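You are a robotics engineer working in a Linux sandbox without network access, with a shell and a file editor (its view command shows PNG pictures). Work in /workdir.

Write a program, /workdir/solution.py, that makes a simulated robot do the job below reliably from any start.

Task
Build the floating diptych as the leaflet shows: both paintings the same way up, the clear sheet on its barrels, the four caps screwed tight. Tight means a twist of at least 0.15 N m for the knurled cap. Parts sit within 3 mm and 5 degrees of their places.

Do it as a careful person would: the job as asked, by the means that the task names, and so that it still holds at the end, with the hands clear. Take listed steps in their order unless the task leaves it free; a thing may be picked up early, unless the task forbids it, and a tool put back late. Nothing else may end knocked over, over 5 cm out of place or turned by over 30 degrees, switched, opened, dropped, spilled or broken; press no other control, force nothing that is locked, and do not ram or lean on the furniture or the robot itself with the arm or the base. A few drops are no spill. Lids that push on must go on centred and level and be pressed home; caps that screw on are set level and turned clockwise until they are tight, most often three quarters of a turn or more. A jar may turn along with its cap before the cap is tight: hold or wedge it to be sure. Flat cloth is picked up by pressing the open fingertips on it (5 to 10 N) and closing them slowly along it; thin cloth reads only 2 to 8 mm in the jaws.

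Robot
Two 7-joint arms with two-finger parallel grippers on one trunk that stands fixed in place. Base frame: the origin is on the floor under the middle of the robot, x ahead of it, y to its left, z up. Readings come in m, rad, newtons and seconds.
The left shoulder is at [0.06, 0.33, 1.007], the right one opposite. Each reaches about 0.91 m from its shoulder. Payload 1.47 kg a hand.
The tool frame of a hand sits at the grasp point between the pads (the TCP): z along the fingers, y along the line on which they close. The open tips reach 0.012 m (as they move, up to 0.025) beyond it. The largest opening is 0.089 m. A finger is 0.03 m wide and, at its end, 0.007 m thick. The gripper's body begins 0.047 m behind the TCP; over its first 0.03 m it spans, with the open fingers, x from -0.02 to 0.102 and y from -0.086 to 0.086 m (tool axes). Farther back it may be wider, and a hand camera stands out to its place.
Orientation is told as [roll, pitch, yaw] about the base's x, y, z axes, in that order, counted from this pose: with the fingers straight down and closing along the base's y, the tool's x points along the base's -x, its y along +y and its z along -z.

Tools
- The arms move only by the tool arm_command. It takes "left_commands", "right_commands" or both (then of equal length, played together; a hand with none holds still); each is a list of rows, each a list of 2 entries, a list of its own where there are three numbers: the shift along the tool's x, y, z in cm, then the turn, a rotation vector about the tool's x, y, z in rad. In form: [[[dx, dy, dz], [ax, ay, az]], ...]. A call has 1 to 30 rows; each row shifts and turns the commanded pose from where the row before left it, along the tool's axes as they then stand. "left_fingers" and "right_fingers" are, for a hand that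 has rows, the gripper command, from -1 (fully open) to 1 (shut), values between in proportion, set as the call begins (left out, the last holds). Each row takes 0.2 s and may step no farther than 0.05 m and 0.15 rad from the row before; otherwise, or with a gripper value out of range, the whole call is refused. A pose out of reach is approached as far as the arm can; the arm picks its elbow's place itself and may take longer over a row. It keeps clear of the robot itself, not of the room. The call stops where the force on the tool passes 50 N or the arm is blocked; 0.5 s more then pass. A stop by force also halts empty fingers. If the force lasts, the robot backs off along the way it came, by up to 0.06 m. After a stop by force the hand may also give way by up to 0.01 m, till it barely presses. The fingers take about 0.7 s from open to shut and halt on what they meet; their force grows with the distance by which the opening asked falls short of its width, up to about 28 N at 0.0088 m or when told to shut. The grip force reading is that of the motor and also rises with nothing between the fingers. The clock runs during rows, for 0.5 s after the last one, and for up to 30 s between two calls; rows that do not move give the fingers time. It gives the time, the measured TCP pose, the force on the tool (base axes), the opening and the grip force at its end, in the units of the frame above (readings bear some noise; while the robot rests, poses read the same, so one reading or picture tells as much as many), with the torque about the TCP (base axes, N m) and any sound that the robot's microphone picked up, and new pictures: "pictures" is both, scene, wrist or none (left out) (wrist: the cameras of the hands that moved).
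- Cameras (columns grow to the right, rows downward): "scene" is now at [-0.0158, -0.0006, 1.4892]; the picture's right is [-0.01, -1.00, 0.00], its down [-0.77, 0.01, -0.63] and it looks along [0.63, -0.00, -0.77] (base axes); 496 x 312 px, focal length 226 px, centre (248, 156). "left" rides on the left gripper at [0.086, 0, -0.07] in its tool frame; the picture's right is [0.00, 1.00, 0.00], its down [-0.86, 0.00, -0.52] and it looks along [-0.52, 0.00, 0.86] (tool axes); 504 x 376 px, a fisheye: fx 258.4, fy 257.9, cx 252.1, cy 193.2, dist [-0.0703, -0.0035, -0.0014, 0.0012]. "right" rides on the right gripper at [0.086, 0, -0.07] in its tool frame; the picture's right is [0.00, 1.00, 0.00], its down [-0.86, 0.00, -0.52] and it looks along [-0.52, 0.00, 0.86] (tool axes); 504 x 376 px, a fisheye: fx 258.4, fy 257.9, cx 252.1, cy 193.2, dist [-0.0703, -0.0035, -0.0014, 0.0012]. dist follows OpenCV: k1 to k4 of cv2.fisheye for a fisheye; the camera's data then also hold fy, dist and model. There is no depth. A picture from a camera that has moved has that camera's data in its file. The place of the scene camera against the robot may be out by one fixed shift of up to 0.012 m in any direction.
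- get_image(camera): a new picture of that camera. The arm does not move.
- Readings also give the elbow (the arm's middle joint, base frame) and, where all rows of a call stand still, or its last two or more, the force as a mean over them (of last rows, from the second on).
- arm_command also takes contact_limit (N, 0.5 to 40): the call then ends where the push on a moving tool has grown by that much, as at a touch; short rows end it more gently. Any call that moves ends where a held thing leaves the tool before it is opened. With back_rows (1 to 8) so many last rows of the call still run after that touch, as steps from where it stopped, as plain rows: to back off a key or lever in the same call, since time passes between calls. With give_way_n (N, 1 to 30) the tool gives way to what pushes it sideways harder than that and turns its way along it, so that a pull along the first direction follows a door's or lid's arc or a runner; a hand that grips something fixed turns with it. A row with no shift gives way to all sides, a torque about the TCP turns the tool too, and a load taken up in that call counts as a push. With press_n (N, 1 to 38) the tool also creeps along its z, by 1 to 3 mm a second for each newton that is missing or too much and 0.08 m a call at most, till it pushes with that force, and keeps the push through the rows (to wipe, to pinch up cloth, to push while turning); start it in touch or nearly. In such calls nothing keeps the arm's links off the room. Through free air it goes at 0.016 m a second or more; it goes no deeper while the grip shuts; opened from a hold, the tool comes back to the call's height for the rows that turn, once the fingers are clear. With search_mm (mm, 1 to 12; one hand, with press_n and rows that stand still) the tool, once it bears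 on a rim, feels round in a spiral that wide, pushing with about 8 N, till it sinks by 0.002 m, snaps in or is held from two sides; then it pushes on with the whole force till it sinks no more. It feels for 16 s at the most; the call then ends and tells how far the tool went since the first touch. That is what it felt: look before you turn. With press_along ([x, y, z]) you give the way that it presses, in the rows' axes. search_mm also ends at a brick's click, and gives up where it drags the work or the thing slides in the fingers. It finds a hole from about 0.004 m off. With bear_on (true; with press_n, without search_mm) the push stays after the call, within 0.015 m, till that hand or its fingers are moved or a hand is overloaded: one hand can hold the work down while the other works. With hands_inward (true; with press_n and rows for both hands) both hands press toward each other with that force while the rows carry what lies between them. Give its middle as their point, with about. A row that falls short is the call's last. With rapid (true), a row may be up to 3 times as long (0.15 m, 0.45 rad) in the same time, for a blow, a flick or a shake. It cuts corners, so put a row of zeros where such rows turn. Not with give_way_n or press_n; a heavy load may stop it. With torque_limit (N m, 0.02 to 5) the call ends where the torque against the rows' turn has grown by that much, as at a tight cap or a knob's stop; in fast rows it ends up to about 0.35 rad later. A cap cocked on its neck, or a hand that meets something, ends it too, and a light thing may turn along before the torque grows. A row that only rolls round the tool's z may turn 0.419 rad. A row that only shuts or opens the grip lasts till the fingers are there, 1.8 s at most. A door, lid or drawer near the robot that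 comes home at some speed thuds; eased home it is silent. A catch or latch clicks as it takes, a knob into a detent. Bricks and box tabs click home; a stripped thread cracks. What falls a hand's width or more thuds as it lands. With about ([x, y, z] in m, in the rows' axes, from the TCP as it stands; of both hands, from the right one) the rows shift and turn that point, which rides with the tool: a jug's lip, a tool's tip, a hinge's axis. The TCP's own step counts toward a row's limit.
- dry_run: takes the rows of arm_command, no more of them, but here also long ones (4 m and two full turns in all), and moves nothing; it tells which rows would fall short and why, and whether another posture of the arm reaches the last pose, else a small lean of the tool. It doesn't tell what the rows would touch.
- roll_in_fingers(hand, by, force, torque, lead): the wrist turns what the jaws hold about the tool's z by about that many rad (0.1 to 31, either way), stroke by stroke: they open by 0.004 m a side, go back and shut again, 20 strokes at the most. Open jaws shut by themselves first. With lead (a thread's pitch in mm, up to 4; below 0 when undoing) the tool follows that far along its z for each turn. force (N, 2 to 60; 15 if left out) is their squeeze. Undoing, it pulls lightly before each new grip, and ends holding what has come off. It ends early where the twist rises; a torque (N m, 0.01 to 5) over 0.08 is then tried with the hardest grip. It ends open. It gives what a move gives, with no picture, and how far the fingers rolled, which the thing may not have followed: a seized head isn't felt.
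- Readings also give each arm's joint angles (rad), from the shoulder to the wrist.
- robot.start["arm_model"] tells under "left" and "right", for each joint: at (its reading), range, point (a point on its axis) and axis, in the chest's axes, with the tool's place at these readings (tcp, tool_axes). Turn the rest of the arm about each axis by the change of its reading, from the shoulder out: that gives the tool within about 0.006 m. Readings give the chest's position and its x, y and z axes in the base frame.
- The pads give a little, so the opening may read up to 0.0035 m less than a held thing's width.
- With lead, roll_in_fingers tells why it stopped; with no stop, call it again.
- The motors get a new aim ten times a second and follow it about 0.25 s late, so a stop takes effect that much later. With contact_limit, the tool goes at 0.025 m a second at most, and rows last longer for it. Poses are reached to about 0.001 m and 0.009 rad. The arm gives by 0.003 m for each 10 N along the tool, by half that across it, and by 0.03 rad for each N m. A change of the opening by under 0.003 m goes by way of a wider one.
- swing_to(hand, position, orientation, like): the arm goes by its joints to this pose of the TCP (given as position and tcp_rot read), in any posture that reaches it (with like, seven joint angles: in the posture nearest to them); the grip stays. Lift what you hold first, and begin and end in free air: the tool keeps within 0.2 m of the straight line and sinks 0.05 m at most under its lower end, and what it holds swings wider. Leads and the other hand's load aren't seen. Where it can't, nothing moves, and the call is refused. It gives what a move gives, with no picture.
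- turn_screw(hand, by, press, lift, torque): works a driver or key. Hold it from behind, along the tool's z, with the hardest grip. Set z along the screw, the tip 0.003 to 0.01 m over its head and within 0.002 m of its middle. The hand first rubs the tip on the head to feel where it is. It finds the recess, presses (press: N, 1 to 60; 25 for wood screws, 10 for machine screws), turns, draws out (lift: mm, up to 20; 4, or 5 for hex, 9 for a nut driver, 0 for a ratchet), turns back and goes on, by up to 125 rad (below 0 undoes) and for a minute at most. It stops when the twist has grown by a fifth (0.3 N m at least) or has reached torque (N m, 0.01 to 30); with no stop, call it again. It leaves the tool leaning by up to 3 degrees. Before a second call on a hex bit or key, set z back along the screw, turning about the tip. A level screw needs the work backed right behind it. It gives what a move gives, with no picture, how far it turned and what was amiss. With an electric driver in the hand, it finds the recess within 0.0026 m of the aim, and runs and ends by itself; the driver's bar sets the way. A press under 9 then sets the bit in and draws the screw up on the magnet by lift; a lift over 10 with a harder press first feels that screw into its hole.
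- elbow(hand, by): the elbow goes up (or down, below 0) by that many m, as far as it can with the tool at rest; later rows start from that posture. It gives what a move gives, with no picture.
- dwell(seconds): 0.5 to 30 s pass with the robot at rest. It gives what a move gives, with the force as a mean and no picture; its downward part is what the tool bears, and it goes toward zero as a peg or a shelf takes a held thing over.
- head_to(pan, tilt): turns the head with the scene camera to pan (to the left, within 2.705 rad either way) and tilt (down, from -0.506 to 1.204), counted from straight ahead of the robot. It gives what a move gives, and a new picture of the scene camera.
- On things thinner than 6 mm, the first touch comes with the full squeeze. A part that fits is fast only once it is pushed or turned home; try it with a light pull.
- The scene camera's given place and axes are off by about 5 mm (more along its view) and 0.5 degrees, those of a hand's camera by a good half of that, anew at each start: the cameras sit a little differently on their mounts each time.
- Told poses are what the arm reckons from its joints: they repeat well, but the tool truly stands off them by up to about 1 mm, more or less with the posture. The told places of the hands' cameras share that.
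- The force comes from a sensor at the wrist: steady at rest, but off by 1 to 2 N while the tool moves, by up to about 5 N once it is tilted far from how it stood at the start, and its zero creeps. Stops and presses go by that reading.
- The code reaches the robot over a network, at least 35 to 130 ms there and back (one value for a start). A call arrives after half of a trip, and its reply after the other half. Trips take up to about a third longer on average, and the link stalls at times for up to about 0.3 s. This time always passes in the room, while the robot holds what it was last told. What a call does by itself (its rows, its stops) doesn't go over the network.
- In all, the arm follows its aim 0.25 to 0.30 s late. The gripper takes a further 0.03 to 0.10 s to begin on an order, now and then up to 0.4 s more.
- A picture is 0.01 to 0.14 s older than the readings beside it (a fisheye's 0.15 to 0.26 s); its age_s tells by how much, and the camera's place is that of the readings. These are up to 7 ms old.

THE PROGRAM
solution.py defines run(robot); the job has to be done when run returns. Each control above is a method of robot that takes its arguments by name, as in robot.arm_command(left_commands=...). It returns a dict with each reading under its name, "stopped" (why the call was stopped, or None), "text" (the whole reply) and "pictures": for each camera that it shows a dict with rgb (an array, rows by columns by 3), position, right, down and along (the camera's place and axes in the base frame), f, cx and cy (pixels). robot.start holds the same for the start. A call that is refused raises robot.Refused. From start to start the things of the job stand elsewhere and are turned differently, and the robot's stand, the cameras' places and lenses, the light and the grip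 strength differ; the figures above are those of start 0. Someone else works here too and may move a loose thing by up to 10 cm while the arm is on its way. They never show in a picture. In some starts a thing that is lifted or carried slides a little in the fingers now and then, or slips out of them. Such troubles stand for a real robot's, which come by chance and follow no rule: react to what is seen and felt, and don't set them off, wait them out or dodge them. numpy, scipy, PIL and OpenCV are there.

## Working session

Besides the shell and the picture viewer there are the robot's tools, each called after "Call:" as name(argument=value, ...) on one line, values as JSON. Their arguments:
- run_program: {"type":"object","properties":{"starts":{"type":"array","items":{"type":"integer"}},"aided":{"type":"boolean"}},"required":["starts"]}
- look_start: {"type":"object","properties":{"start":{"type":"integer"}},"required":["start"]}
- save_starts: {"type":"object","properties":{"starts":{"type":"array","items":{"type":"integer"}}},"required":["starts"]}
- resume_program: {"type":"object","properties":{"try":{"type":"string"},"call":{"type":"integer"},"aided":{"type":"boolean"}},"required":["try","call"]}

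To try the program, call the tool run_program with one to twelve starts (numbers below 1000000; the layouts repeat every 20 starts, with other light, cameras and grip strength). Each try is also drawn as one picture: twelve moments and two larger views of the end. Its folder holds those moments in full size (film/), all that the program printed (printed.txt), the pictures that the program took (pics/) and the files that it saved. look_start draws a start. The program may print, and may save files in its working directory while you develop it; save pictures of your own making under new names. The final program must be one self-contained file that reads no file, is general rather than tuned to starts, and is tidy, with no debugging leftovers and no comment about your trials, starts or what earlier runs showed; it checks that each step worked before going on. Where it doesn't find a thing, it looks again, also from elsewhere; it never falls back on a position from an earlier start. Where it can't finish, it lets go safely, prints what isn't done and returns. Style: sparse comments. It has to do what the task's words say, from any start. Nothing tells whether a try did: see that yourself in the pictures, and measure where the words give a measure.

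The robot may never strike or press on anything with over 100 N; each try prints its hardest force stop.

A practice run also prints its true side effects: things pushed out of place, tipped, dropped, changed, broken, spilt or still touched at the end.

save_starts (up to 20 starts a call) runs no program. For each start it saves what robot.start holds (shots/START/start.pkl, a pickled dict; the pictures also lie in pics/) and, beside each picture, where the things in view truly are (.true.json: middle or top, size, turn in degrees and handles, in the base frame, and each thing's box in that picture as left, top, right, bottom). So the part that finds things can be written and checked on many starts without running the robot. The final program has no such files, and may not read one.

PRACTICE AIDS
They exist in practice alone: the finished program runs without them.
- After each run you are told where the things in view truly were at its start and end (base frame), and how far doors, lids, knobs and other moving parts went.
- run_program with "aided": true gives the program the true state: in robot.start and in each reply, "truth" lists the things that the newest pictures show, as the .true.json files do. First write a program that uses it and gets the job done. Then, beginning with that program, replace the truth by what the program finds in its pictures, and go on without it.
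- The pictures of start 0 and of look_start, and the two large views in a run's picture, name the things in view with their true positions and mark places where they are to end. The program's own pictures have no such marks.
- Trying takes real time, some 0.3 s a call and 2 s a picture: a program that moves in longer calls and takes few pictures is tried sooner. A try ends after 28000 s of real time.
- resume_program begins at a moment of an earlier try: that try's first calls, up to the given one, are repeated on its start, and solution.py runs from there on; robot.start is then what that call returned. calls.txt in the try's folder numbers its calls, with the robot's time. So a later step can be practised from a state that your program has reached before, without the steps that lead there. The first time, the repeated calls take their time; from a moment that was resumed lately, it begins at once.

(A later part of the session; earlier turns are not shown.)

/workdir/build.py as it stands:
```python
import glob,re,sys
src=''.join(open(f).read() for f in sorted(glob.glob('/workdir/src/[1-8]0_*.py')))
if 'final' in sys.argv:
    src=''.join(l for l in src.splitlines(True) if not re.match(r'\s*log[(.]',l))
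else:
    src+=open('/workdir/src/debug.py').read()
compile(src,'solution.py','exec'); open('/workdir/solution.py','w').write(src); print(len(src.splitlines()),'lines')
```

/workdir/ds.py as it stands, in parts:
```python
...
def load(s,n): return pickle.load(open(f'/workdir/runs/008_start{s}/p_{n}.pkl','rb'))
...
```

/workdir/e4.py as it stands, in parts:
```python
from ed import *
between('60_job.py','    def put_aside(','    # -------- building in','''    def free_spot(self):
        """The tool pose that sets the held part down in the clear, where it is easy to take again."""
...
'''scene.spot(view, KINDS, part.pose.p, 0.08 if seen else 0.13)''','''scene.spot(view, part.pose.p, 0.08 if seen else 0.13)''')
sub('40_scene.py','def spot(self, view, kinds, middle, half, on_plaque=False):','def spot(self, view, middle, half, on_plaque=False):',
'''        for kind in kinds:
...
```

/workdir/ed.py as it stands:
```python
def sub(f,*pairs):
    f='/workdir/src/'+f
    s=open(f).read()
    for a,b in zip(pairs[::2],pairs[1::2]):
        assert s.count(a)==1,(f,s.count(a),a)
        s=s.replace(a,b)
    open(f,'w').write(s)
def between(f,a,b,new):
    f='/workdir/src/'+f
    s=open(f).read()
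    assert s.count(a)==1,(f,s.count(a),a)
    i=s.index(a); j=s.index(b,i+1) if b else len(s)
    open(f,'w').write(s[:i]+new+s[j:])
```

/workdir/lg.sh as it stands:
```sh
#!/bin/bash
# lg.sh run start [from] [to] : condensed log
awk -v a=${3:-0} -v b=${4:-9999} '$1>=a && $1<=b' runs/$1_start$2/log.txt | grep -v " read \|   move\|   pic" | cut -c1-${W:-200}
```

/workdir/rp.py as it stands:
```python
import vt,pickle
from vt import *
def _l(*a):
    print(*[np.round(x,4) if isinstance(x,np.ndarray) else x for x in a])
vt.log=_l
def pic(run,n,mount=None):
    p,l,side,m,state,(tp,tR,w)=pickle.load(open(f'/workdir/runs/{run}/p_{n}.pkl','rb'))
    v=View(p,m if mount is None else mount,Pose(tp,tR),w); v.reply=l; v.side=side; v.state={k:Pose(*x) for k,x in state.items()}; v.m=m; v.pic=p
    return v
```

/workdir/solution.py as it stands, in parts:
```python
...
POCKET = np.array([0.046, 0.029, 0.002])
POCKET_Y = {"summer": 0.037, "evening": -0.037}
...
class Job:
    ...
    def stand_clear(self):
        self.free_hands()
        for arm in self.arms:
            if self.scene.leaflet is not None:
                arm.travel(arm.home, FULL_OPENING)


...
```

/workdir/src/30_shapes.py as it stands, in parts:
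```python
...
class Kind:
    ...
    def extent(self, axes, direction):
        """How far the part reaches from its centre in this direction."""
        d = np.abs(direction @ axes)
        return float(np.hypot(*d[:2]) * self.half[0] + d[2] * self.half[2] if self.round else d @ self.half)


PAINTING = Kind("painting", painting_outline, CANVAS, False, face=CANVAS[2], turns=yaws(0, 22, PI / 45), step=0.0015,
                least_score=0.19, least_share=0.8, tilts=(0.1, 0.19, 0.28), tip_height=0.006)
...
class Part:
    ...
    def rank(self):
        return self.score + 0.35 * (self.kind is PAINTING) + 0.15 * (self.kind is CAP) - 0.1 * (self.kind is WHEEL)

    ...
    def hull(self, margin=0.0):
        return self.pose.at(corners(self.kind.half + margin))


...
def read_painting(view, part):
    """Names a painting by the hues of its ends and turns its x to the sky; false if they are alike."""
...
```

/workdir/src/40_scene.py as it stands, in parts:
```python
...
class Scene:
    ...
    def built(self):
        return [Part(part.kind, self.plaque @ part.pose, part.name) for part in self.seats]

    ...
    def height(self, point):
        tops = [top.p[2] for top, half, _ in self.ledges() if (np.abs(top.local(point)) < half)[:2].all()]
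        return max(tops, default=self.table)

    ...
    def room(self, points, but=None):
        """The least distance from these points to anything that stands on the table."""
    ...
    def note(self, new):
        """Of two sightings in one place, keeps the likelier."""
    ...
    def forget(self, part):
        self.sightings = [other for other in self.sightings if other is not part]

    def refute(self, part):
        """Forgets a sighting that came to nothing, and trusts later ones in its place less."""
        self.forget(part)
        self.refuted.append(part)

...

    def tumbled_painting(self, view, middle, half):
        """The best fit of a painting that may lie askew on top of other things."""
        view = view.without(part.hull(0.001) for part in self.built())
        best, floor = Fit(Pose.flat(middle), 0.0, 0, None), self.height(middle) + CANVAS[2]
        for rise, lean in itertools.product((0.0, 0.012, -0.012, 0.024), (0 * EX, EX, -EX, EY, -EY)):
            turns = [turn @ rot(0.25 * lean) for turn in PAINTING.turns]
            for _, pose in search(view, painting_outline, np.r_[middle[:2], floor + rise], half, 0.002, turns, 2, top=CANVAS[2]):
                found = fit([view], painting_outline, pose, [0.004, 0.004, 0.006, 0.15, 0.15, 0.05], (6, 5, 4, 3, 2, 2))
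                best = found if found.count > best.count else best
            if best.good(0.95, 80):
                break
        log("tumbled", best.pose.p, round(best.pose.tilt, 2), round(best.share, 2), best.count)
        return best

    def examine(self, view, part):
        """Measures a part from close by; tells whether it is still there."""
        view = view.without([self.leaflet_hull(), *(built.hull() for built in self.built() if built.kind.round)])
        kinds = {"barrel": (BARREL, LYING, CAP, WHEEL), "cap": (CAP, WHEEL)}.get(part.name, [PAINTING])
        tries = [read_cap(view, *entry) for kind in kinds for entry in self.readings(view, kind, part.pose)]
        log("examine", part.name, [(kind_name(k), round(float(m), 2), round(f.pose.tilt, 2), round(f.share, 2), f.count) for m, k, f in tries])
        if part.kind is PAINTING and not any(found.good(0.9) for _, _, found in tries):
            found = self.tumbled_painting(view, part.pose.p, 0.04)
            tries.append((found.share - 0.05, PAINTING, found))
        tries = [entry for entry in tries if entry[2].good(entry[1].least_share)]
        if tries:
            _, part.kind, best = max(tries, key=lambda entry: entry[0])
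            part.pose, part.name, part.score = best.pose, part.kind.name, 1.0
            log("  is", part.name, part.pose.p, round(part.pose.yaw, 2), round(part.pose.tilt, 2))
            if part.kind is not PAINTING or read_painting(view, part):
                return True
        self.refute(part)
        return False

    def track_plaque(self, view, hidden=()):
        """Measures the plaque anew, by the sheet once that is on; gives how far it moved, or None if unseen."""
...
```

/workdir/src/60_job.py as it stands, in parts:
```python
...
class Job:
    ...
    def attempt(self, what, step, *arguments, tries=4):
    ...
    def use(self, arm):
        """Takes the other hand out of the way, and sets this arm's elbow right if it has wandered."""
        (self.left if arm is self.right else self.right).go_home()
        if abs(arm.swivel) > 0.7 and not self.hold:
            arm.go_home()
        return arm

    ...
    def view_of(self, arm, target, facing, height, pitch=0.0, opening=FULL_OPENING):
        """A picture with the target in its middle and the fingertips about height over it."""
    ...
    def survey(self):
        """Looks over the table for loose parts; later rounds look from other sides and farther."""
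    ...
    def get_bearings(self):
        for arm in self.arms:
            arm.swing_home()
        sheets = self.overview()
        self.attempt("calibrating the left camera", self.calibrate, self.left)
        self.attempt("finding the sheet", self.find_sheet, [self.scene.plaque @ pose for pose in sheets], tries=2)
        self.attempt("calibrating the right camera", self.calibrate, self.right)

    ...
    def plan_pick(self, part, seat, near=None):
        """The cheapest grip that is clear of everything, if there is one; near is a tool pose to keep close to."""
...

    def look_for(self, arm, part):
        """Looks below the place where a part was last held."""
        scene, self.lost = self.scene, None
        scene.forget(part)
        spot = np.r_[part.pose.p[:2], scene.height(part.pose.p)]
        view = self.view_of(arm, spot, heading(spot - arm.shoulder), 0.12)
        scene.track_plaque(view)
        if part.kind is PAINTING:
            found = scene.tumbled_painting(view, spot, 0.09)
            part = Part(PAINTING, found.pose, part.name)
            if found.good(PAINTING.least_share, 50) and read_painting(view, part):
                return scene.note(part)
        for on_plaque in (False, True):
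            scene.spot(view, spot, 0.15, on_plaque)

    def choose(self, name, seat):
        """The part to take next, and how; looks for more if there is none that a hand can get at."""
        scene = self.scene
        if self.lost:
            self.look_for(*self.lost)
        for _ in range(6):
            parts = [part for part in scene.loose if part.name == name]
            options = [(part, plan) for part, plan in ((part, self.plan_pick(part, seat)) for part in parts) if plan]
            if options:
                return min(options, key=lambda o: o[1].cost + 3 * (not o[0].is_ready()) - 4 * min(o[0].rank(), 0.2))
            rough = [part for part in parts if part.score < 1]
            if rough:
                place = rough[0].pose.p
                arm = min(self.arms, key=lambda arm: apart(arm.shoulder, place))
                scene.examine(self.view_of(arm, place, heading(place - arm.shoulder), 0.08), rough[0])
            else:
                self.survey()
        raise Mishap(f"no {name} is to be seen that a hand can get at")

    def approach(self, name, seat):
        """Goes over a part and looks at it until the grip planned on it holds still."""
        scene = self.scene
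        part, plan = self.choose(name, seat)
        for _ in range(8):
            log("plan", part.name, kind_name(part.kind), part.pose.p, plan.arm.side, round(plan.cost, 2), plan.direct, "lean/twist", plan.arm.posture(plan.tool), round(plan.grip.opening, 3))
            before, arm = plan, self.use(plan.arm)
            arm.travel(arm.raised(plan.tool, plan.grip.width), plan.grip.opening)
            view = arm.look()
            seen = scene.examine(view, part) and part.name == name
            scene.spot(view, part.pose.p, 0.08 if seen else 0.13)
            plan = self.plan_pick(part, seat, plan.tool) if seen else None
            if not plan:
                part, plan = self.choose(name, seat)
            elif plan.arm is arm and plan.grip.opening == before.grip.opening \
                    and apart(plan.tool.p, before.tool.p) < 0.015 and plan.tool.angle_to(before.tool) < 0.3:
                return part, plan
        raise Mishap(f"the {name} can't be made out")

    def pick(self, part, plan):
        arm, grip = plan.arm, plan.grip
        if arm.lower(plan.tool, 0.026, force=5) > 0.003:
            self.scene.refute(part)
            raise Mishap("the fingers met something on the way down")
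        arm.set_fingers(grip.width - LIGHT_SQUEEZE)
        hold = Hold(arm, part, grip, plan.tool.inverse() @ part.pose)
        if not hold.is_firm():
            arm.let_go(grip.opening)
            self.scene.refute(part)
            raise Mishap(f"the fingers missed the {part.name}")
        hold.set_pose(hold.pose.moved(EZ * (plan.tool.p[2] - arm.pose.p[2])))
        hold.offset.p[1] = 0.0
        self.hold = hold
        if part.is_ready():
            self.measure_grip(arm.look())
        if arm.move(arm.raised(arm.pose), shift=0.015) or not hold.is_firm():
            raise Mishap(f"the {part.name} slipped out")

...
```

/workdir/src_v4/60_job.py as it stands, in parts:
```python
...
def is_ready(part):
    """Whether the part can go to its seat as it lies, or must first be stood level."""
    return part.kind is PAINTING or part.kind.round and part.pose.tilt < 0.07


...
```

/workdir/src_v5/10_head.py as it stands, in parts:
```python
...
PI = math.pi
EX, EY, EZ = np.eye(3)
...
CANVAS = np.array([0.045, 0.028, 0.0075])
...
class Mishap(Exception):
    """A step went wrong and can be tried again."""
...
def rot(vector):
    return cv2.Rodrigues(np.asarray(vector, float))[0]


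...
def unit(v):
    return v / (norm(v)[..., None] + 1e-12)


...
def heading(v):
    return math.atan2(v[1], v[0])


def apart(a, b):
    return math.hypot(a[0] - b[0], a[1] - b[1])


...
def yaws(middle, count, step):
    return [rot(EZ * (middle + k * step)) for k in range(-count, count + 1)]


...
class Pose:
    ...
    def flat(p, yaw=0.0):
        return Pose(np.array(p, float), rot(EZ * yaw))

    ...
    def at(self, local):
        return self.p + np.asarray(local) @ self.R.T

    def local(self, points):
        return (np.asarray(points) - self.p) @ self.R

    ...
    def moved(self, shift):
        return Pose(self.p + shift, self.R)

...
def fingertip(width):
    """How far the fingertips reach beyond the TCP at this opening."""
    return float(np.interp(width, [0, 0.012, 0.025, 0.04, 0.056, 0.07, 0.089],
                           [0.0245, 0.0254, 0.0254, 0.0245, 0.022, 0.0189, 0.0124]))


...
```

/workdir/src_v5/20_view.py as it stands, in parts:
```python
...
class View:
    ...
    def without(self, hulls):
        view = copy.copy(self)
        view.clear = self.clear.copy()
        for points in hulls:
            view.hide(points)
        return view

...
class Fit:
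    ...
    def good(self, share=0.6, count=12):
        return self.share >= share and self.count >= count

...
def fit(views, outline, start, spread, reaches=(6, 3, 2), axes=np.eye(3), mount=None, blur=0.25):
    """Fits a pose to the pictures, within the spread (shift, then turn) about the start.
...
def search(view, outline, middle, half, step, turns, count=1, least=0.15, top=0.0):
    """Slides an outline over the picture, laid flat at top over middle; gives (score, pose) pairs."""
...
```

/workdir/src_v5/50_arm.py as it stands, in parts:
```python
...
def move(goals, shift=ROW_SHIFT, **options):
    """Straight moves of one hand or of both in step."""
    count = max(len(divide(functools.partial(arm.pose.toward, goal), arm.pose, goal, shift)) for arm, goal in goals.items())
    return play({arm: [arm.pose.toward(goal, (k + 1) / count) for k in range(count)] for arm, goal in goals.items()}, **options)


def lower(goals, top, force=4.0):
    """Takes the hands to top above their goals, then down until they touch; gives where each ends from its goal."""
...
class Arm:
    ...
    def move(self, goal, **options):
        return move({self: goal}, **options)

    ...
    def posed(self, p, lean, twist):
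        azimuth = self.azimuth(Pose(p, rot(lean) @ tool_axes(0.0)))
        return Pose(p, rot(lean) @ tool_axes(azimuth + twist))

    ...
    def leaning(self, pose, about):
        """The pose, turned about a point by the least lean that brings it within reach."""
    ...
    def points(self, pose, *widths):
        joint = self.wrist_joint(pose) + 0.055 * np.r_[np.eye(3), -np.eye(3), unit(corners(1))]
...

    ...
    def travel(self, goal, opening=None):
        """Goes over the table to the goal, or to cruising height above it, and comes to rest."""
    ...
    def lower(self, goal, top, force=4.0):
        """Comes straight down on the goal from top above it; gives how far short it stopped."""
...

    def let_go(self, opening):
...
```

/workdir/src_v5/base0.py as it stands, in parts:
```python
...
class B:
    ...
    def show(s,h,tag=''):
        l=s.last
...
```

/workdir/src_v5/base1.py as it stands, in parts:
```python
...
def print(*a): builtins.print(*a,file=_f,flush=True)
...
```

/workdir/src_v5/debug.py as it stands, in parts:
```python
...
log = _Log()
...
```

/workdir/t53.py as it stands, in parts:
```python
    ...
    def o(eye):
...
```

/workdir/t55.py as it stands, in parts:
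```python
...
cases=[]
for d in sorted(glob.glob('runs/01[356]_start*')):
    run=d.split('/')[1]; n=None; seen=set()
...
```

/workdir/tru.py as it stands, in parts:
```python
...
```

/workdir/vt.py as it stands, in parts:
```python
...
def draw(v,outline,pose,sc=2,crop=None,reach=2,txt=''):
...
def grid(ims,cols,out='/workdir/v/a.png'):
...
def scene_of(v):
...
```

```bash
cd /workdir && sed -i "s#glob.glob('runs/01\[356\]_start\*')#glob.glob('runs/01[56]_start*')#" t55.py && python t55.py
```

```text
22
016_start1020 22 sum [0.487, 0.153, 0.756] -51.0 0
016_start1023 19 sum [0.428, -0.124, 0.767] -178.0 13
016_start1023 22 sum [0.439, -0.1, 0.784] -167.0 41
016_start1023 23 sum [0.439, -0.1, 0.784] -167.0 41
016_start1023 23 eve [0.334, -0.008, 0.756] -131.0 0
016_start1023 49 sum [0.439, -0.1, 0.784] -167.0 41
016_start1023 49 eve [0.334, -0.008, 0.756] -131.0 0
016_start1023 66 sum [0.439, -0.1, 0.784] -167.0 41
016_start1023 80 sum [0.439, -0.1, 0.784] -167.0 41
016_start1023 88 sum [0.439, -0.1, 0.784] -167.0 41
016_start1023 90 sum [0.439, -0.1, 0.784] -167.0 41
016_start1023 90 eve [0.334, -0.008, 0.756] -131.0 0
016_start1023 93 sum [0.439, -0.1, 0.784] -167.0 41
016_start1023 108 sum [0.439, -0.1, 0.784] -167.0 41
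016_start1023 109 sum [0.439, -0.1, 0.784] -167.0 41
016_start1023 161 sum [0.439, -0.1, 0.784] -167.0 41
016_start1023 161 eve [0.334, -0.008, 0.756] -131.0 0
016_start1023 186 sum [0.439, -0.1, 0.784] -167.0 41
016_start1023 186 eve [0.334, -0.008, 0.756] -131.0 0
016_start1023 262 sum [0.439, -0.1, 0.784] -167.0 41
016_start1024 19 sum [0.42, -0.091, 0.756] -6.0 0
016_start1027 19 sum [0.432, 0.126, 0.774] -74.0 0
```

```bash
cd /workdir && python - <<'EOF'
from ed import *
between('40_scene.py','    def tumbled_painting(','    def examine(','''    def tumbled_painting(self, view, part, half):
        """The best fit, about the part's place, of a painting that may lie askew on top of other things."""
        others = [other for other in self.loose if other.kind is PAINTING and other.name != part.name]
        view = view.without(other.hull(0.001) for other in others + self.built())
        best, middle = Fit(part.pose, 0.0, 0, None), np.r_[part.pose.p[:2], self.height(part.pose.p) + CANVAS[2]]
        ways = (EX, -EX, EY, -EY)
        leans = [0 * EX] + [0.25 * way for way in ways], [0.65 * way for way in ways]
        for lean, rise in [(lean, rise) for group in leans for rise in (0.0, 0.012, -0.012, 0.024) for lean in group]:
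            turns = [turn @ rot(lean) for turn in PAINTING.turns]
            for _, pose in search(view, painting_outline, middle + EZ * rise, half, 0.002, turns, 2, top=CANVAS[2]):
                found = fit([view], painting_outline, pose, [0.004, 0.004, 0.006, 0.15, 0.15, 0.05], (6, 5, 4, 3, 2, 2))
                best = found if found.count > best.count else best
            if best.good(0.95, 80):
                break
        log("tumbled", best.pose.p, round(best.pose.tilt, 2), round(best.share, 2), best.count)
        return best

''')
sub('40_scene.py','self.tumbled_painting(view, part.pose.p, 0.04)','self.tumbled_painting(view, part, 0.04)')
EOF
cat > t56.py <<'EOF'
from rp import *
import time
vt.log=lambda *a:None
np.set_printoptions(precision=3,suppress=True)
ims=[]
for run,n,t in pickle.load(open('tumb.pkl','rb')):
    if t['name'][0]=='e': continue
    v=pic(run,n); sc=scene_of(v); t0=time.time()
    if '1023' in run: sc.sightings=[Part(PAINTING,Pose.flat([0.3333,-0.0072,0.7558],math.radians(-131+90)),'evening')]
    c=np.array(t['centre'])
    f=sc.tumbled_painting(v,Part(PAINTING,Pose.flat(c+[0.01,-0.01,0]),'summer'),0.09)
    p=Part(PAINTING,f.pose,'x'); ok=read_painting(v,p)
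    print(run,n,t['tilt'],(f.pose.p-c)*1000,round(math.degrees(f.pose.tilt)),round(f.share,2),f.count,ok,p.name,round(time.time()-t0,1))
    ims.append(draw(v,painting_outline,f.pose,2,75,txt=str(n)))
grid(ims[:16],4)
EOF
python t56.py
```

```text
016_start1020 22 0 [-0.048 -0.192 -0.56 ] 0 1.0 113 True summer 0.1
016_start1023 19 13 [ 0.181  0.402 -1.147] 13 1.0 102 True summer 0.4
016_start1023 22 41 [ 0.095  0.904 -0.821] 41 0.93 95 True summer 3.1
016_start1023 23 41 [1.362 2.581 1.468] 41 0.78 70 True summer 3.2
016_start1023 49 41 [ 1.051  0.533 -0.577] 41 1.0 102 True summer 2.4
016_start1023 66 41 [ 0.374  0.821 -1.418] 41 0.95 108 True summer 3.2
016_start1023 80 41 [2.013 1.156 1.689] 41 0.99 91 True summer 2.3
016_start1023 88 41 [ 82.393  -5.868 -15.499] 37 0.76 94 False summer 3.2
016_start1023 90 41 [1.071 2.523 1.257] 41 0.77 61 True summer 3.1
016_start1023 93 41 [-43.985 -12.023 -42.797] 37 0.69 85 True summer 3.2
016_start1023 108 41 [13.607 -6.258 -8.248] 41 0.6 61 False summer 3.1
016_start1023 109 41 [-0.307 -0.976 -2.437] 41 0.75 73 True summer 3.2
016_start1023 161 41 [ 0.868 -0.151 -0.647] 42 0.99 120 True summer 3.2
016_start1023 186 41 [  1.142   1.24  -14.762] 33 0.69 68 False evening 3.2
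016_start1023 262 41 [31.343 66.079 -1.879] 41 0.97 70 False summer 3.2
016_start1024 19 0 [-0.035 -0.772 -1.129] 0 1.0 102 True summer 0.3
016_start1027 19 0 [-1.482 -0.052 -1.36 ] 1 1.0 102 True summer 0.1
```

View /workdir/v/a.png

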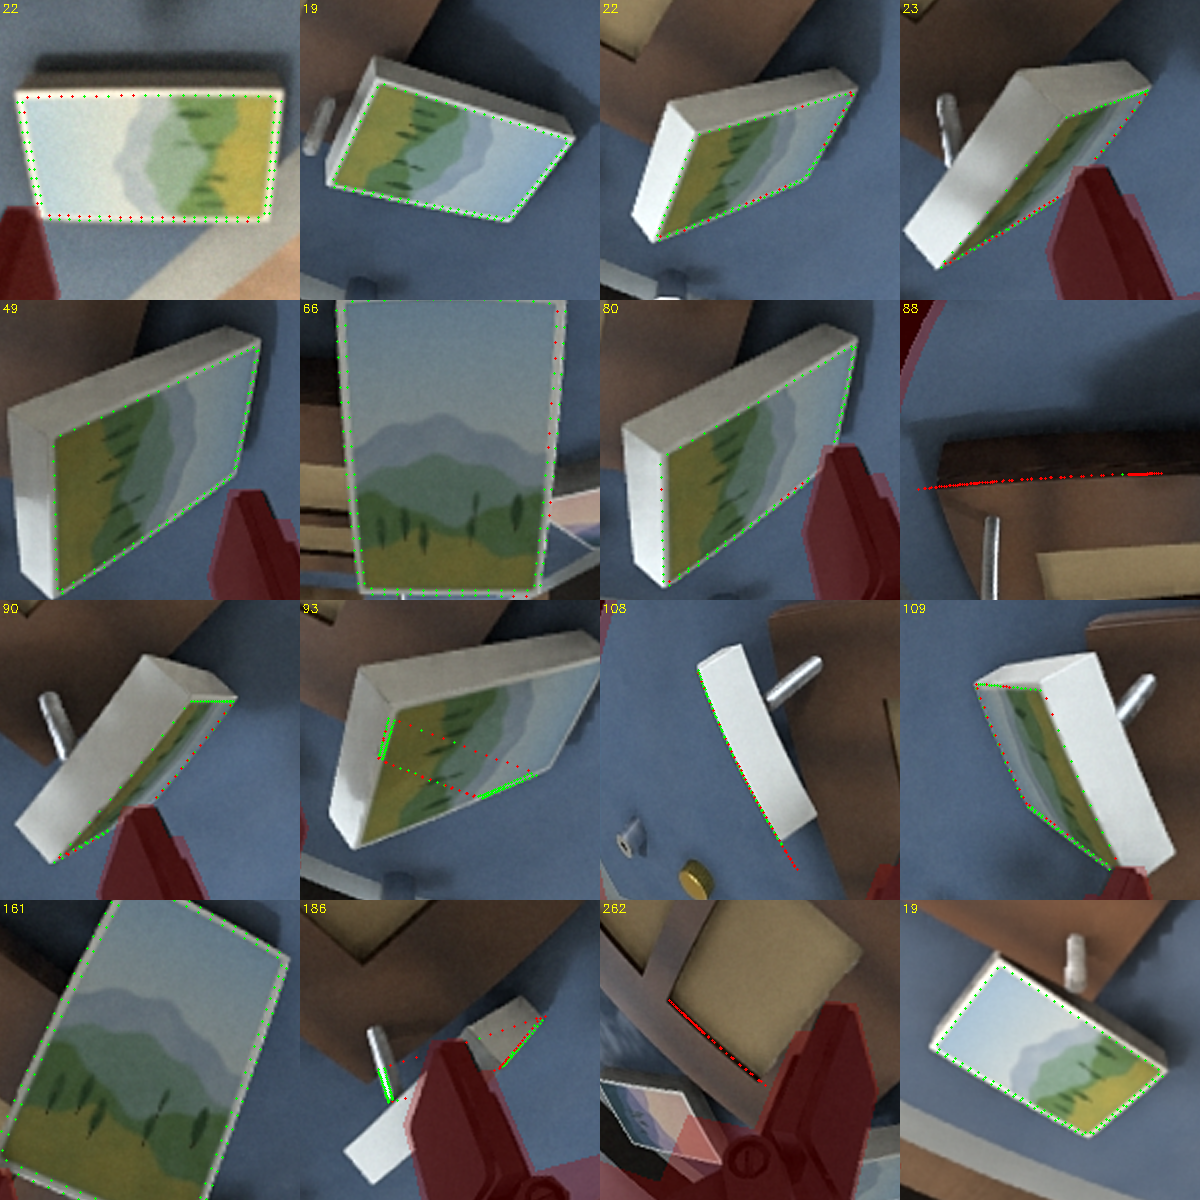

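```bash
cd /workdir && python - <<'EOF'
from ed import *
sub('40_scene.py','''                best = found if found.count > best.count else best
''','''                if found.count > best.count and unit(found.pose.local(view.eye.p))[2] > 0.3:
                    best = found
''')
between('60_job.py','    def look_for(','    def approach(','''    def look_for(self, arm, part):
        """Looks around the place where a part was last known, from other sides if it doesn't show."""
        scene, self.lost = self.scene, None
        scene.forget(part)
        spot = np.r_[part.pose.p[:2], scene.height(part.pose.p)]
        known = list(scene.sightings)
        for twist in (0.0, -1.5, 1.5):
            view = self.view_of(arm, spot, heading(spot - arm.shoulder) + twist * arm.sign, 0.12)
            scene.track_plaque(view)
            if part.kind is PAINTING:
                found = scene.tumbled_painting(view, part, 0.09)
                seen = Part(PAINTING, found.pose, part.name)
                if found.good(PAINTING.least_share, 50) and read_painting(view, seen) and seen.name == part.name:
                    return scene.note(seen)
            for on_plaque in (False, True):
                scene.spot(view, spot, 0.15, on_plaque)
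            if any(new.name == part.name and new.score > 0.1 and all(apart(new.pose.p, old.pose.p) > 0.015 for old in known)
                   for new in scene.loose):
                return

    def slide_clear(self, part):
        """Slides a part that no grip gets at toward the open, with the shut fingertips resting on it."""
        scene, kind = self.scene, part.kind
        body = part.pose.at(np.array(list(itertools.product(np.linspace(-1, 1, 5), repeat=3))) * kind.half)
        ways = [turn @ EX * 0.04 for turn in yaws(0, 8, PI / 8)]
        way = max(ways, key=lambda way: sum(min(0.03, scene.room(body + share * way, but=part)) for share in (0.3, 0.6, 1))
                  - 0.1 * apart(part.pose.p + way, scene.board.at([0, -0.2, 0])))
        top = part.pose.p + EZ * min(kind.extent(part.pose.R, EZ), kind.half[2] / math.cos(part.pose.tilt))
        arm = min(self.arms, key=lambda arm: apart(arm.shoulder, top))
        tools = [arm.posed(top + EZ * fingertip(0), 0 * EZ, twist) for twist in (0.0, 0.8, -0.8, 1.6, -1.6)]
        tool = max((arm.leaning(tool, top) for tool in tools), key=lambda tool: min(0.01, scene.room(arm.points(tool, 0.0), part)))
        self.use(arm).travel(tool.moved(EZ * 0.04), 0.0)
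        self.lost = arm, part
        short = arm.lower(tool.moved(-EZ * 0.008), 0.04, force=3)
        log("slide", part.name, top, way, short)
        if 0.002 < short < 0.028:
            arm.move(arm.pose.moved(way), shift=0.003, press_n=3, press_along=(-EZ @ arm.pose.R).tolist())
        arm.let_go(0.0)

    def choose(self, name, seat):
        """The part to take next, and how; looks for more if there is none that a hand can get at."""
        scene = self.scene
        for _ in range(7):
            if self.lost:
                self.look_for(*self.lost)
            parts = [part for part in scene.loose if part.name == name]
            options = [(part, plan) for part, plan in ((part, self.plan_pick(part, seat)) for part in parts) if plan]
            if options:
                return min(options, key=lambda o: o[1].cost + 3 * (not o[0].is_ready()) - 4 * min(o[0].rank(), 0.2))
            rough = [part for part in parts if part.score < 1]
            if rough:
                place = rough[0].pose.p
                arm = min(self.arms, key=lambda arm: apart(arm.shoulder, place))
                scene.examine(self.view_of(arm, place, heading(place - arm.shoulder), 0.08), rough[0])
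            elif parts:
                self.slide_clear(parts[0])
            else:
                self.survey()
        raise Mishap(f"no {name} is to be seen that a hand can get at")

''')
sub('60_job.py','''            seen = scene.examine(view, part) and part.name == name
            scene.spot(view, part.pose.p, 0.08 if seen else 0.13)
''','''            measured = part.score == 1
            seen = scene.examine(view, part) and part.name == name
            scene.spot(view, part.pose.p, 0.08 if seen else 0.13)
            if measured and part not in scene.sightings:
                self.lost = arm, part
''','''        if arm.lower(plan.tool, 0.026, force=5) > 0.003:
            self.scene.refute(part)
''','''        self.lost = arm, part
        if arm.lower(plan.tool, 0.026, force=5) > 0.003:
            self.scene.refute(part)
''','''        self.hold = hold
        if part.is_ready():
''','''        self.hold, self.lost = hold, None
        if part.is_ready():
''')
EOF
python build.py; python chk.py; cat runs/016_start1024/calls.txt | sed -n 72,84p;  sed -n 88,99p runs/016_start1023/calls.txt; sed -n 130,139p runs/016_start1027/calls.txt; ls; cat x1.py | head -40
```

```text
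1908 lines
unused local tip in finger_blocks
unused local half in finger_blocks
unused local out in turned_outline
unused local run in turned_outline
unused local tint in lying_barrel_outline
unused local ranked in loose
unused local back in leaflet_hull
unused local covers in note
unused local lean in tumbled_painting
unused local count in move
unused local heights in lower
unused local goal in lower
unused local sink in route
unused local cost in grips
unused local width in grips
unused local tool in grips
unused local middle in carry_sheet
unused local way in aim_sheet
unused local s in picture
unused globals []
long lines 37
72 117.8 s arm_command
73 119.4 s arm_command
74 121.0 s arm_command
75 121.8 s arm_command
76 123.4 s arm_command
77 124.6 s arm_command
78 125.5 s swing_to
79 128.1 s arm_command
80 128.1 s get_image
81 129.8 s swing_to
82 132.5 s arm_command
83 132.5 s get_image
84 133.3 s swing_to
88 135.0 s arm_command
89 135.8 s arm_command
90 137.5 s arm_command
91 139.1 s arm_command
92 139.9 s arm_command
93 141.5 s arm_command
94 142.7 s arm_command
95 143.5 s swing_to
96 147.3 s arm_command
97 147.3 s get_image
98 149.7 s swing_to
99 151.1 s arm_command
130 237.7 s arm_command
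131 239.9 s arm_command
132 241.5 s arm_command
133 243.6 s arm_command
134 245.6 s arm_command
135 247.3 s arm_command
136 248.5 s arm_command
137 250.0 s arm_command
138 250.1 s get_image
139 253.3 s arm_command
build.py
capcases.pkl
chk.py
ds.py
e1.py
e2.py
e3.py
e4.py
ed.py
kin.py
lg.sh
lying.pkl
mont.py
mounts.pkl
pics
rolls.py
rp.py
runs
shots
sm.py
solution.py
src
src_v1
src_v2
src_v3
src_v4
src_v5
start0
t1.py
t10.py
t11.py
t12.py
t13.py
t14.py
t15.py
t16.py
t17.py
t18.py
t19.py
t2.py
t20.py
t21.py
t22.py
t23.py
t24.py
t25.py
t26.py
t27.py
t28.py
t29.py
t3.py
t30.py
t31.py
t32.py
t33.py
t34.py
t35.py
t36.py
t37.py
t38.py
t39.py
t4.py
t40.py
t5.py
t50.py
t51.py
t52.py
t53.py
t54.py
t55.py
t56.py
t6.py
t7.py
t8.py
t9.py
tr.py
tru.py
tumb.pkl
v
vt.py
x1.py
x2.py


def shoot(job, part, tag):
    arm = job.right
    outward = heading(part.pose.p - arm.shoulder)
    for twist, height, pitch in ((1.6, 0.075, -0.15), (0.6, 0.075, -0.15), (-0.4, 0.075, 0.0), (-1.5, 0.075, -0.15), (-1.5, 0.22, -0.25), (0.0, 0.12, 0.0)):
        axes = tool_axes(outward + twist, pitch)
        if height < 0.1:
            arm.travel(Pose(part.pose.p - axes @ [0, 0, fingertip(0.025)], axes), 0.042)
        else:
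            job.view_of(arm, part.pose.p, outward + twist, height, pitch)
        reply = job.robot.get_image(camera="right")
        log.picture(arm, reply)
        near = min((t for t in reply["truth"] if "cap" in t["name"]), key=lambda t: apart(t["centre"], part.pose.p))
        log("SHOT", tag, log.count, near)
    part.pose.p = np.array(near["centre"], float)


def _run(robot):
    job = Job(robot)
    job.get_bearings()
    job.survey()
    seat = Pose.flat(STUDS[3] + EZ * (SHEET_HEIGHT + SHEET[2] + THREAD_LENGTH + CAP_H / 2))
    part, plan = job.approach("cap", seat)
    if part.leans():
        job.pick(part, plan)
        job.put_aside()
        part, plan = job.approach("cap", seat)
    part.kind = FLIPPED
    for tag in ("wheel", "flipped"):
        plan = job.plan_pick(part, seat)
        log("plan", plan.cost, plan.grip.pitch, plan.grip.upends, plan.arm.side)
        job.use(plan.arm).travel(plan.arm.raised(plan.tool, plan.grip.width), plan.grip.opening)
        job.pick(part, plan)
        job.put_aside()
        log("believed", part.pose.p, part.pose.yaw)
        shoot(job, part, tag)
    job.stand_clear()
```

```bash
cd /workdir && python - <<'EOF'
from ed import *
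sub('60_job.py','''            measured = part.score == 1
''','''            measured = part.kind is PAINTING and part.score == 1
''')
EOF
cat > x3.py <<'EOF'


def _run(robot):
    job = Job(robot)
    job.get_bearings()
    job.survey()
    truth = job.robot.get_image(camera="scene")["truth"]
    t = next(t for t in truth if t["name"].startswith("summer"))
    job.lost = job.right, Part(PAINTING, Pose.flat(np.array(t["centre"]) + [0.01, 0.01, 0.05]), "summer")
    for name, y in POCKET_Y.items():
        seat = Pose.flat([0, y, CANVAS[2] - 2 * POCKET[2]])
        job.attempt(f"setting the {name} painting", job.install, name, seat, tries=3)
        break
    job.stand_clear()
EOF
python build.py && cat x3.py >> solution.py
```

```text
1908 lines
```

Call:
resume_program(try="runs/016_start1024", call=77, aided=true)

```text
start 1024: the program ran to its end; ended at 275 s after 95 calls; force stops 0; side effects: none; picture: runs/017_start1024/film.png
truly, at the start (base frame, m): summer painting middle [0.353, -0.216, 0.756], turned 70.0 degrees; evening painting middle [0.691, -0.273, 0.753], turned 19.0 degrees; clear cover sheet middle [0.525, 0.32, 0.796], turned -90.0 degrees; spacer barrel middle [0.654, -0.171, 0.76], turned 18.0 degrees; spacer barrel middle [0.541, -0.203, 0.76], turned 144.0 degrees; spacer barrel middle [0.648, -0.415, 0.76], turned -41.0 degrees; spacer barrel middle [0.528, -0.313, 0.76], turned -106.0 degrees; knurled cap middle [0.368, -0.305, 0.756], turned -127.0 degrees; knurled cap middle [0.556, -0.259, 0.756], turned -157.0 degrees; knurled cap middle [0.564, -0.377, 0.756], turned -79.0 degrees; knurled cap middle [0.596, -0.133, 0.756], turned 128.0 degrees; blue work board middle [0.505, 0.02, 0.767], turned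 -90.0 degrees; walnut plaque middle [0.535, 0.02, 0.774], turned -90.0 degrees; diptych leaflet middle [0.814, 0.054, 0.873], turned -87.0 degrees
truly, at the end (base frame, m): summer painting middle [0.535, 0.057, 0.77], turned -90.0 degrees; evening painting middle [0.691, -0.273, 0.753], turned 19.0 degrees; clear cover sheet middle [0.525, 0.32, 0.796], turned -90.0 degrees; spacer barrel middle [0.654, -0.171, 0.76], turned 18.0 degrees; spacer barrel middle [0.541, -0.203, 0.76], turned 144.0 degrees; spacer barrel middle [0.648, -0.415, 0.76], turned -41.0 degrees; spacer barrel middle [0.528, -0.313, 0.76], turned -106.0 degrees; knurled cap middle [0.368, -0.305, 0.756], turned -127.0 degrees; knurled cap middle [0.556, -0.259, 0.756], turned -157.0 degrees; knurled cap middle [0.564, -0.377, 0.756], turned -79.0 degrees; knurled cap middle [0.596, -0.133, 0.756], turned 128.0 degrees
```

Call:
resume_program(try="runs/016_start1023", call=94, aided=true)

```text
start 1023: the program ran to its end; ended at 332 s after 111 calls; force stops 0; side effects: none; picture: runs/018_start1023/film.png
truly, at the start (base frame, m): summer painting middle [0.406, -0.201, 0.756], turned 139.0 degrees; evening painting middle [0.334, -0.008, 0.756], turned -131.0 degrees; clear cover sheet middle [0.475, 0.32, 0.796], turned -90.0 degrees; spacer barrel middle [0.439, -0.437, 0.749], turned -170.0 degrees; spacer barrel middle [0.295, -0.331, 0.76], turned -171.0 degrees; spacer barrel middle [0.301, -0.133, 0.76], turned -118.0 degrees; spacer barrel middle [0.526, -0.286, 0.76], turned 137.0 degrees; knurled cap middle [0.557, -0.226, 0.756], turned -15.0 degrees; knurled cap middle [0.282, -0.175, 0.752], turned -165.0 degrees; knurled cap middle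 [0.338, -0.427, 0.753], turned -76.0 degrees; knurled cap middle [0.309, -0.282, 0.756], turned 46.0 degrees; walnut plaque middle [0.485, 0.02, 0.774], turned -90.0 degrees; blue work board middle [0.455, 0.02, 0.767], turned -90.0 degrees; diptych leaflet middle [0.74, 0.144, 0.873], turned -93.0 degrees
truly, at the end (base frame, m): summer painting middle [0.486, 0.057, 0.77], turned -90.0 degrees; evening painting middle [0.334, -0.008, 0.756], turned -131.0 degrees; clear cover sheet middle [0.475, 0.32, 0.796], turned -90.0 degrees; spacer barrel middle [0.439, -0.437, 0.749], turned -170.0 degrees; spacer barrel middle [0.295, -0.331, 0.76], turned -171.0 degrees; spacer barrel middle [0.301, -0.133, 0.76], turned -118.0 degrees; spacer barrel middle [0.526, -0.286, 0.76], turned 137.0 degrees; knurled cap middle [0.557, -0.226, 0.756], turned -15.0 degrees; knurled cap middle [0.282, -0.175, 0.752], turned -165.0 degrees; knurled cap middle [0.338, -0.427, 0.753], turned -76.0 degrees; knurled cap middle [0.309, -0.282, 0.756], turned 46.0 degrees
```

```bash
cd /workdir && W=220 ./lg.sh 017 1024 44 | grep -v "examine"; grep -A4 " slide " runs/017_start1024/log.txt | cut -c1-260; python tru.py 017_start1024 0 100 | tail -12; echo; W=220 ./lg.sh 018 1023 44 | grep -v examine; grep -A4 " slide " runs/018_start1023/log.txt | cut -c1-260;  python tru.py 018_start1023 0 100 | tail -12
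```

```text
45 calibrate right [0.5356 0.0195 0.7714] [0.5356 0.0195 0.7670] [0.4960 -0.8600 -0.9944] 0.95 [2.6 -2.1 -0.1 6.0 2.4 -3.2]
60 board [0.5061 0.0193 0.7490] 0 0.84 leaflet [0.7201 0.0484 0.7400] 0.045 0.87 [-0.0030 -0.0013 0.0000]
60 survey ((sP [0.4198 -0.0926 0.7565] 0.56) (eP [0.6883 -0.2783 0.7565] 0.08) (bB [0.6484 -0.4166 0.7600] 0.46) (bB [0.5282 -0.3137 0.7600] 0.45) (bB [0.5415 -0.2033 0.7600] 0.43) (bB [0.6549 -0.1717 0.7600] 0.4) (cC [0
61 == setting the summer painting
64 plaque [0.9185 0.1414 -0.0006] -0.0013 0.99 99
64 tumbled [0.4197 -0.0924 0.7548] 0.01 1 102
68 slide summer [0.4197 -0.0924 0.7623] [-0.0400 -0.0000 0.0000] 0.009814
74 plaque [-0.1008 0.6317 0.0001] 0.0002 0.99 93
74 tumbled [0.3834 -0.0906 0.7551] 0.01 1 102
74 plan summer P [0.3834 -0.0906 0.7551] right 0.1 True lean/twist ([-0.0065 -0.0066 0.0000] 0.8934) 0.073
77   is painting [0.3846 -0.0895 0.7565] 1.53 0
81 grip rest [1.1215 0.4275 0.0022] 0.81 69 0.0559
81 grip rest [0.4718 0.6553 0.7256] 0.98 83 0.0559
84 grip air [0.0831 -0.3887 -0.1185] 0.99 84 | [0.1829 -0.4103 -0.2344] [-0.0021 -0.0020 -0.0004] 0.93 79
84 plaque [-0.3083 -1.0609 0.0015] 0.0005 0.98 91
87 probe [0.0000 0.0000] [-0.1 0.0 2.7]
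88 probe [0.7500 -0.5000] [0.5 -0.7 3.3]
89 probe [0.2500 1.0000] [0.7 1.3 3.9]
90 probe [-1.0000 -0.2500] [-0.7823 -0.3556 -0.0735]
93 plaque [-0.0807 0.1125 0.0037] 0.0009 0.98 107
93 seated? painting [-0.4379 0.2161 -0.4450] [0.0853 -0.1373 -0.4104] 1 123
68 slide summer [0.4197 -0.0924 0.7623] [-0.0400 -0.0000 0.0000] 0.009814
69    move ((r [0.3797 -0.0925 0.7884] (-0.5 -0.5 -0.2) 3 (1.5 -0.4 2.7) 0 q (0.59 0.11 0.04))) {'press_n': 3, 'press_along': [2.449291965432634e-19, 0.0019999986666669333, 0.9999980000006667]} 235.5 
70    move ((r [0.3797 -0.0925 0.7884] (0 0 0) 0 (1.6 -0.3 2.6) 0 q (0.59 0.11 0.04)))  237 
71    move ((r [0.3792 -0.0921 0.8426] (-0.5 0.4 -0.9) 6 (0.2 0.1 0) 0 q (0.59 -0.03 0.05)))  238.4 
73    move ((r [0.4538 -0.0709 0.8692] (0.8 -0.6 0.2) 2 (0.2 0.4 0.1) 0.0889 q (0.55 0.13 0.03)))  240.8 
6 pic 1 spacer barrel [0.654, -0.171, 0.76] yaw 18.0 tilt 0
6 pic 1 spacer barrel [0.541, -0.203, 0.76] yaw 144.0 tilt 0
6 pic 1 spacer barrel [0.648, -0.415, 0.76] yaw -41.0 tilt 0
6 pic 1 spacer barrel [0.528, -0.313, 0.76] yaw -106.0 tilt 0
6 pic 1 knurled cap [0.368, -0.305, 0.756] yaw -127.0 tilt 0
6 pic 1 knurled cap [0.556, -0.259, 0.756] yaw -157.0 tilt 0
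6 pic 1 knurled cap [0.564, -0.377, 0.756] yaw -79.0 tilt 0
6 pic 1 knurled cap [0.596, -0.133, 0.756] yaw 128.0 tilt 0
6 pic 1 walnut plaque [0.535, 0.02, 0.774] yaw -90.0 tilt 0
74 pic 18 summer painting [0.384, -0.09, 0.756] yaw -2.0 tilt 0
84 pic 21 summer painting [0.535, 0.058, 0.829] yaw -90.0 tilt 0
93 pic 22 summer painting [0.535, 0.057, 0.77] yaw -90.0 tilt 0

45 calibrate right [0.4846 0.0199 0.7674] [0.4845 0.0200 0.7667] [-0.5 -1.2 -2.5] 0.96 [1.2 -0.9 -1.0 -0.5 -2.9 -0.1]
60 board [0.4552 0.0200 0.7487] -0.002 0.83 leaflet [0.6474 0.1493 0.7397] -0.057 0.84 [-0.0032 -0.0020 0.0000]
60 survey ((eP [0.3335 -0.0086 0.7562] 0.43) (bB [0.3005 -0.1334 0.7597] 0.49) (bB [0.2945 -0.3317 0.7597] 0.47) (bB [0.5264 -0.2867 0.7597] 0.46) (bL [0.4408 -0.4306 0.7492] 0.17) (cC [0.5574 -0.2269 0.7557] 0.24) (cC [
61 == setting the summer painting
64 plaque [0.7539 0.4330 -0.0001] -0.0007 0.88 119
64 tumbled [0.3971 -0.1100 0.7487] 0.78 0.69 70
67 plaque [0.3855 0.3255 0.0013] -0.0047 0.72 79
67 tumbled [0.4504 -0.0620 0.7648] 0.64 0.46 57
70 plaque [-0.5926 -0.7714 -0.0018] -0.0023 0.82 99
70 tumbled [0.4396 -0.0999 0.7829] 0.72 1 93
70 plan summer P [0.4396 -0.0999 0.7829] right 0.16 True lean/twist ([0.7036 0.1592 -0.0000] -1.485) 0.073
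73 tumbled [0.4404 -0.1052 0.7790] 0.75 0.61 78
76 plaque [0.4865 0.7754 -0.0018] -0.002 0.89 108
76 tumbled [0.4385 -0.0990 0.7825] 0.71 0.97 99
76 plan summer P [0.4385 -0.0990 0.7825] right 0.2 True lean/twist ([0.6878 0.1580 -0.0000] -1.475) 0.073
79 tumbled [0.4390 -0.0991 0.7829] 0.72 0.96 109
79   is painting [0.4390 -0.0991 0.7829] -1.35 0.72
83 grip rest [1.1005 -0.2922 0.0049] 0.6 50 0.056
83 grip rest [0.0360 -0.0822 0.4589] 0.68 57 0.056
83 MISHAP setting the summer painting the summer can't be made out in the fingers
83 aside summer [0.4248 -0.1900 0.7562] False 0.66 ([-0.0000 0.0000 0.0000] 4.441e-16)
88 == setting the summer painting
88 plan summer P [0.4257 -0.1894 0.7562] right 0.1 True lean/twist ([0.0000 -0.0000 0.0000] -0.004988) 0.073
91   is painting [0.4261 -0.1896 0.7562] 0.36 0
95 grip rest [0.1696 0.0066 0.0002] 0.98 81 0.056
98 grip air [-0.1769 0.0417 -0.2337] 0.96 80 | [-0.0942 0.0312 -0.3485] [-0.0008 -0.0004 0.0012] 0.95 79
98 plaque [-0.0792 -1.2189 0.0024] -0.0019 0.85 82
101 probe [0.0000 0.0000] [-0.5 0.9 2.3]
102 probe [0.2500 -0.2500] [0.5 -0.2 3.6]
103 probe [-0.7500 -0.5000] [-0.4 0.1 2.7]
104 probe [-0.2500 -1.2500] [-0.3 -2.1 4.3]
105 probe [1.0000 0.7500] [2.0 1.7 3.7]
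106 probe [0.7500 0.7500] [-0.0328 0.5677 0.1983]
109 plaque [0.0919 0.1611 0.0035] -0.0005 0.95 108
109 seated? painting [0.1079 0.5833 -0.7886] [-0.0735 -0.1172 0.1102] 1 123
6 pic 1 evening painting [0.334, -0.008, 0.756] yaw -131.0 tilt 0
6 pic 1 spacer barrel [0.439, -0.437, 0.749] yaw -170.0 tilt 90
6 pic 1 spacer barrel [0.295, -0.331, 0.76] yaw -171.0 tilt 0
6 pic 1 spacer barrel [0.301, -0.133, 0.76] yaw -118.0 tilt 0
6 pic 1 spacer barrel [0.526, -0.286, 0.76] yaw 137.0 tilt 0
6 pic 1 knurled cap [0.557, -0.226, 0.756] yaw -15.0 tilt 0
6 pic 1 knurled cap [0.282, -0.175, 0.752] yaw -165.0 tilt 30
6 pic 1 knurled cap [0.338, -0.427, 0.753] yaw -76.0 tilt 35
6 pic 1 knurled cap [0.309, -0.282, 0.756] yaw 46.0 tilt 0
6 pic 1 walnut plaque [0.485, 0.02, 0.774] yaw -90.0 tilt 0
91 pic 24 summer painting [0.425, -0.19, 0.756] yaw -69.0 tilt 0
98 pic 26 summer painting [0.486, 0.058, 0.829] yaw -90.0 tilt 0
```

```bash
cd /workdir && grep -h "MISHAP" runs/01[01456]_*/log.txt | grep -v injected | sed 's/^[0-9]* MISHAP //' | cut -c1-110 | sort | uniq -c | sort -rn | head -40; echo; grep -c SLID runs/01[01456]_*/log.txt | grep -v ":0" | tr '\n' ' '; cat tru.py
```

```text
     34 setting a barrel the barrel can't be made out
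     12 setting a barrel the barrel can't be brought into a good grip
     11 setting the summer painting the summer can't be made out
      9 setting the summer painting no summer is to be seen that a hand can get at
      8 setting a cap the seat is out of reach with this grip
      6 setting a cap the cap can't be made out in the fingers
      5 setting the evening painting no hand can get at the evening
      5 setting a cap the hand fell short
      5 setting a barrel no barrel is to be seen that a hand can get at
      4 tightening a cap the fingers met something at the cap
      4 calibrating the right camera the plaque was not felt where it was seen
      3 laying the sheet the clear sheet is not to be seen
      2 setting the evening painting the evening is not on its seat
      2 setting the evening painting no evening is to be seen that a hand can get at
      2 setting a cap the cap won't go in
      2 setting a cap the cap slipped out
      2 setting a cap the cap is not on its seat
      2 setting a cap stopped in row 16 (right hand): the held thing left the tool; the commanded pose is now the meas
      2 setting a barrel the fingers missed the barrel
      1 setting the summer painting stopped in row 18 (right hand): the held thing left the tool; the commanded pose i
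      1 setting the summer painting stopped in row 1 (right hand): the held thing left the tool; the commanded pose is
      1 setting the evening painting the fingers missed the evening
      1 setting a cap the fingers missed the cap
      1 setting a cap the cap can't be made out
      1 setting a cap stopped in row 10 (right hand): the held thing left the tool; the commanded pose is now the meas
      1 setting a cap no cap is to be seen that a hand can get at
      1 setting a barrel the fingers met something on the way down
      1 setting a barrel the barrel slipped out
      1 setting a barrel the barrel can't be made out in the fingers
      1 setting a barrel stopped in row 8 (right hand): the held thing left the tool; the commanded pose is now the me
      1 setting a barrel stopped in row 30 (right hand): the held thing left the tool; the commanded pose is now the m
      1 setting a barrel stopped in row 16 (right hand): the held thing left the tool; the commanded pose is now the m
      1 laying the sheet the sheet won't go over the studs
      1 laying the sheet the sheet slipped out
      1 laying the sheet the fingers missed the sheet
      1 calibrating the left camera the plaque was not felt where it was seen

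runs/010_start42/log.txt:3 runs/010_start44/log.txt:7 runs/010_start47/log.txt:2 runs/010_start56/log.txt:1 runs/010_start58/log.txt:10 runs/014_start42/log.txt:1 runs/016_start1038/log.txt:1 # tru.py run_start from to : changes of the true state as the logged pictures tell it
import sys,pickle,re,numpy as np
run,a,b=sys.argv[1],int(sys.argv[2]),int(sys.argv[3]); known=[]
for l in open(f'runs/{run}/log.txt'):
    m=re.match(r'(\d+)    pic (\d+)',l)
    if m and int(m[1])<=b:
        for t in pickle.load(open(f'runs/{run}/p_{m[2]}.pkl','rb'))[1].get('truth',[]):
            if not re.search('cap|barrel|painting|plaque',t['name']): continue
            if not any(k['name']==t['name'] and np.linalg.norm(np.subtract(k['centre'],t['centre']))<0.004 for k in known):
                known.append(t)
                if int(m[1])>=a: print(m[1],'pic',m[2],t['name'],t['centre'],'yaw',t['yaw'],'tilt',t.get('tilt'))
```

```bash
cd /workdir && python build.py
```

```text
1908 lines
```

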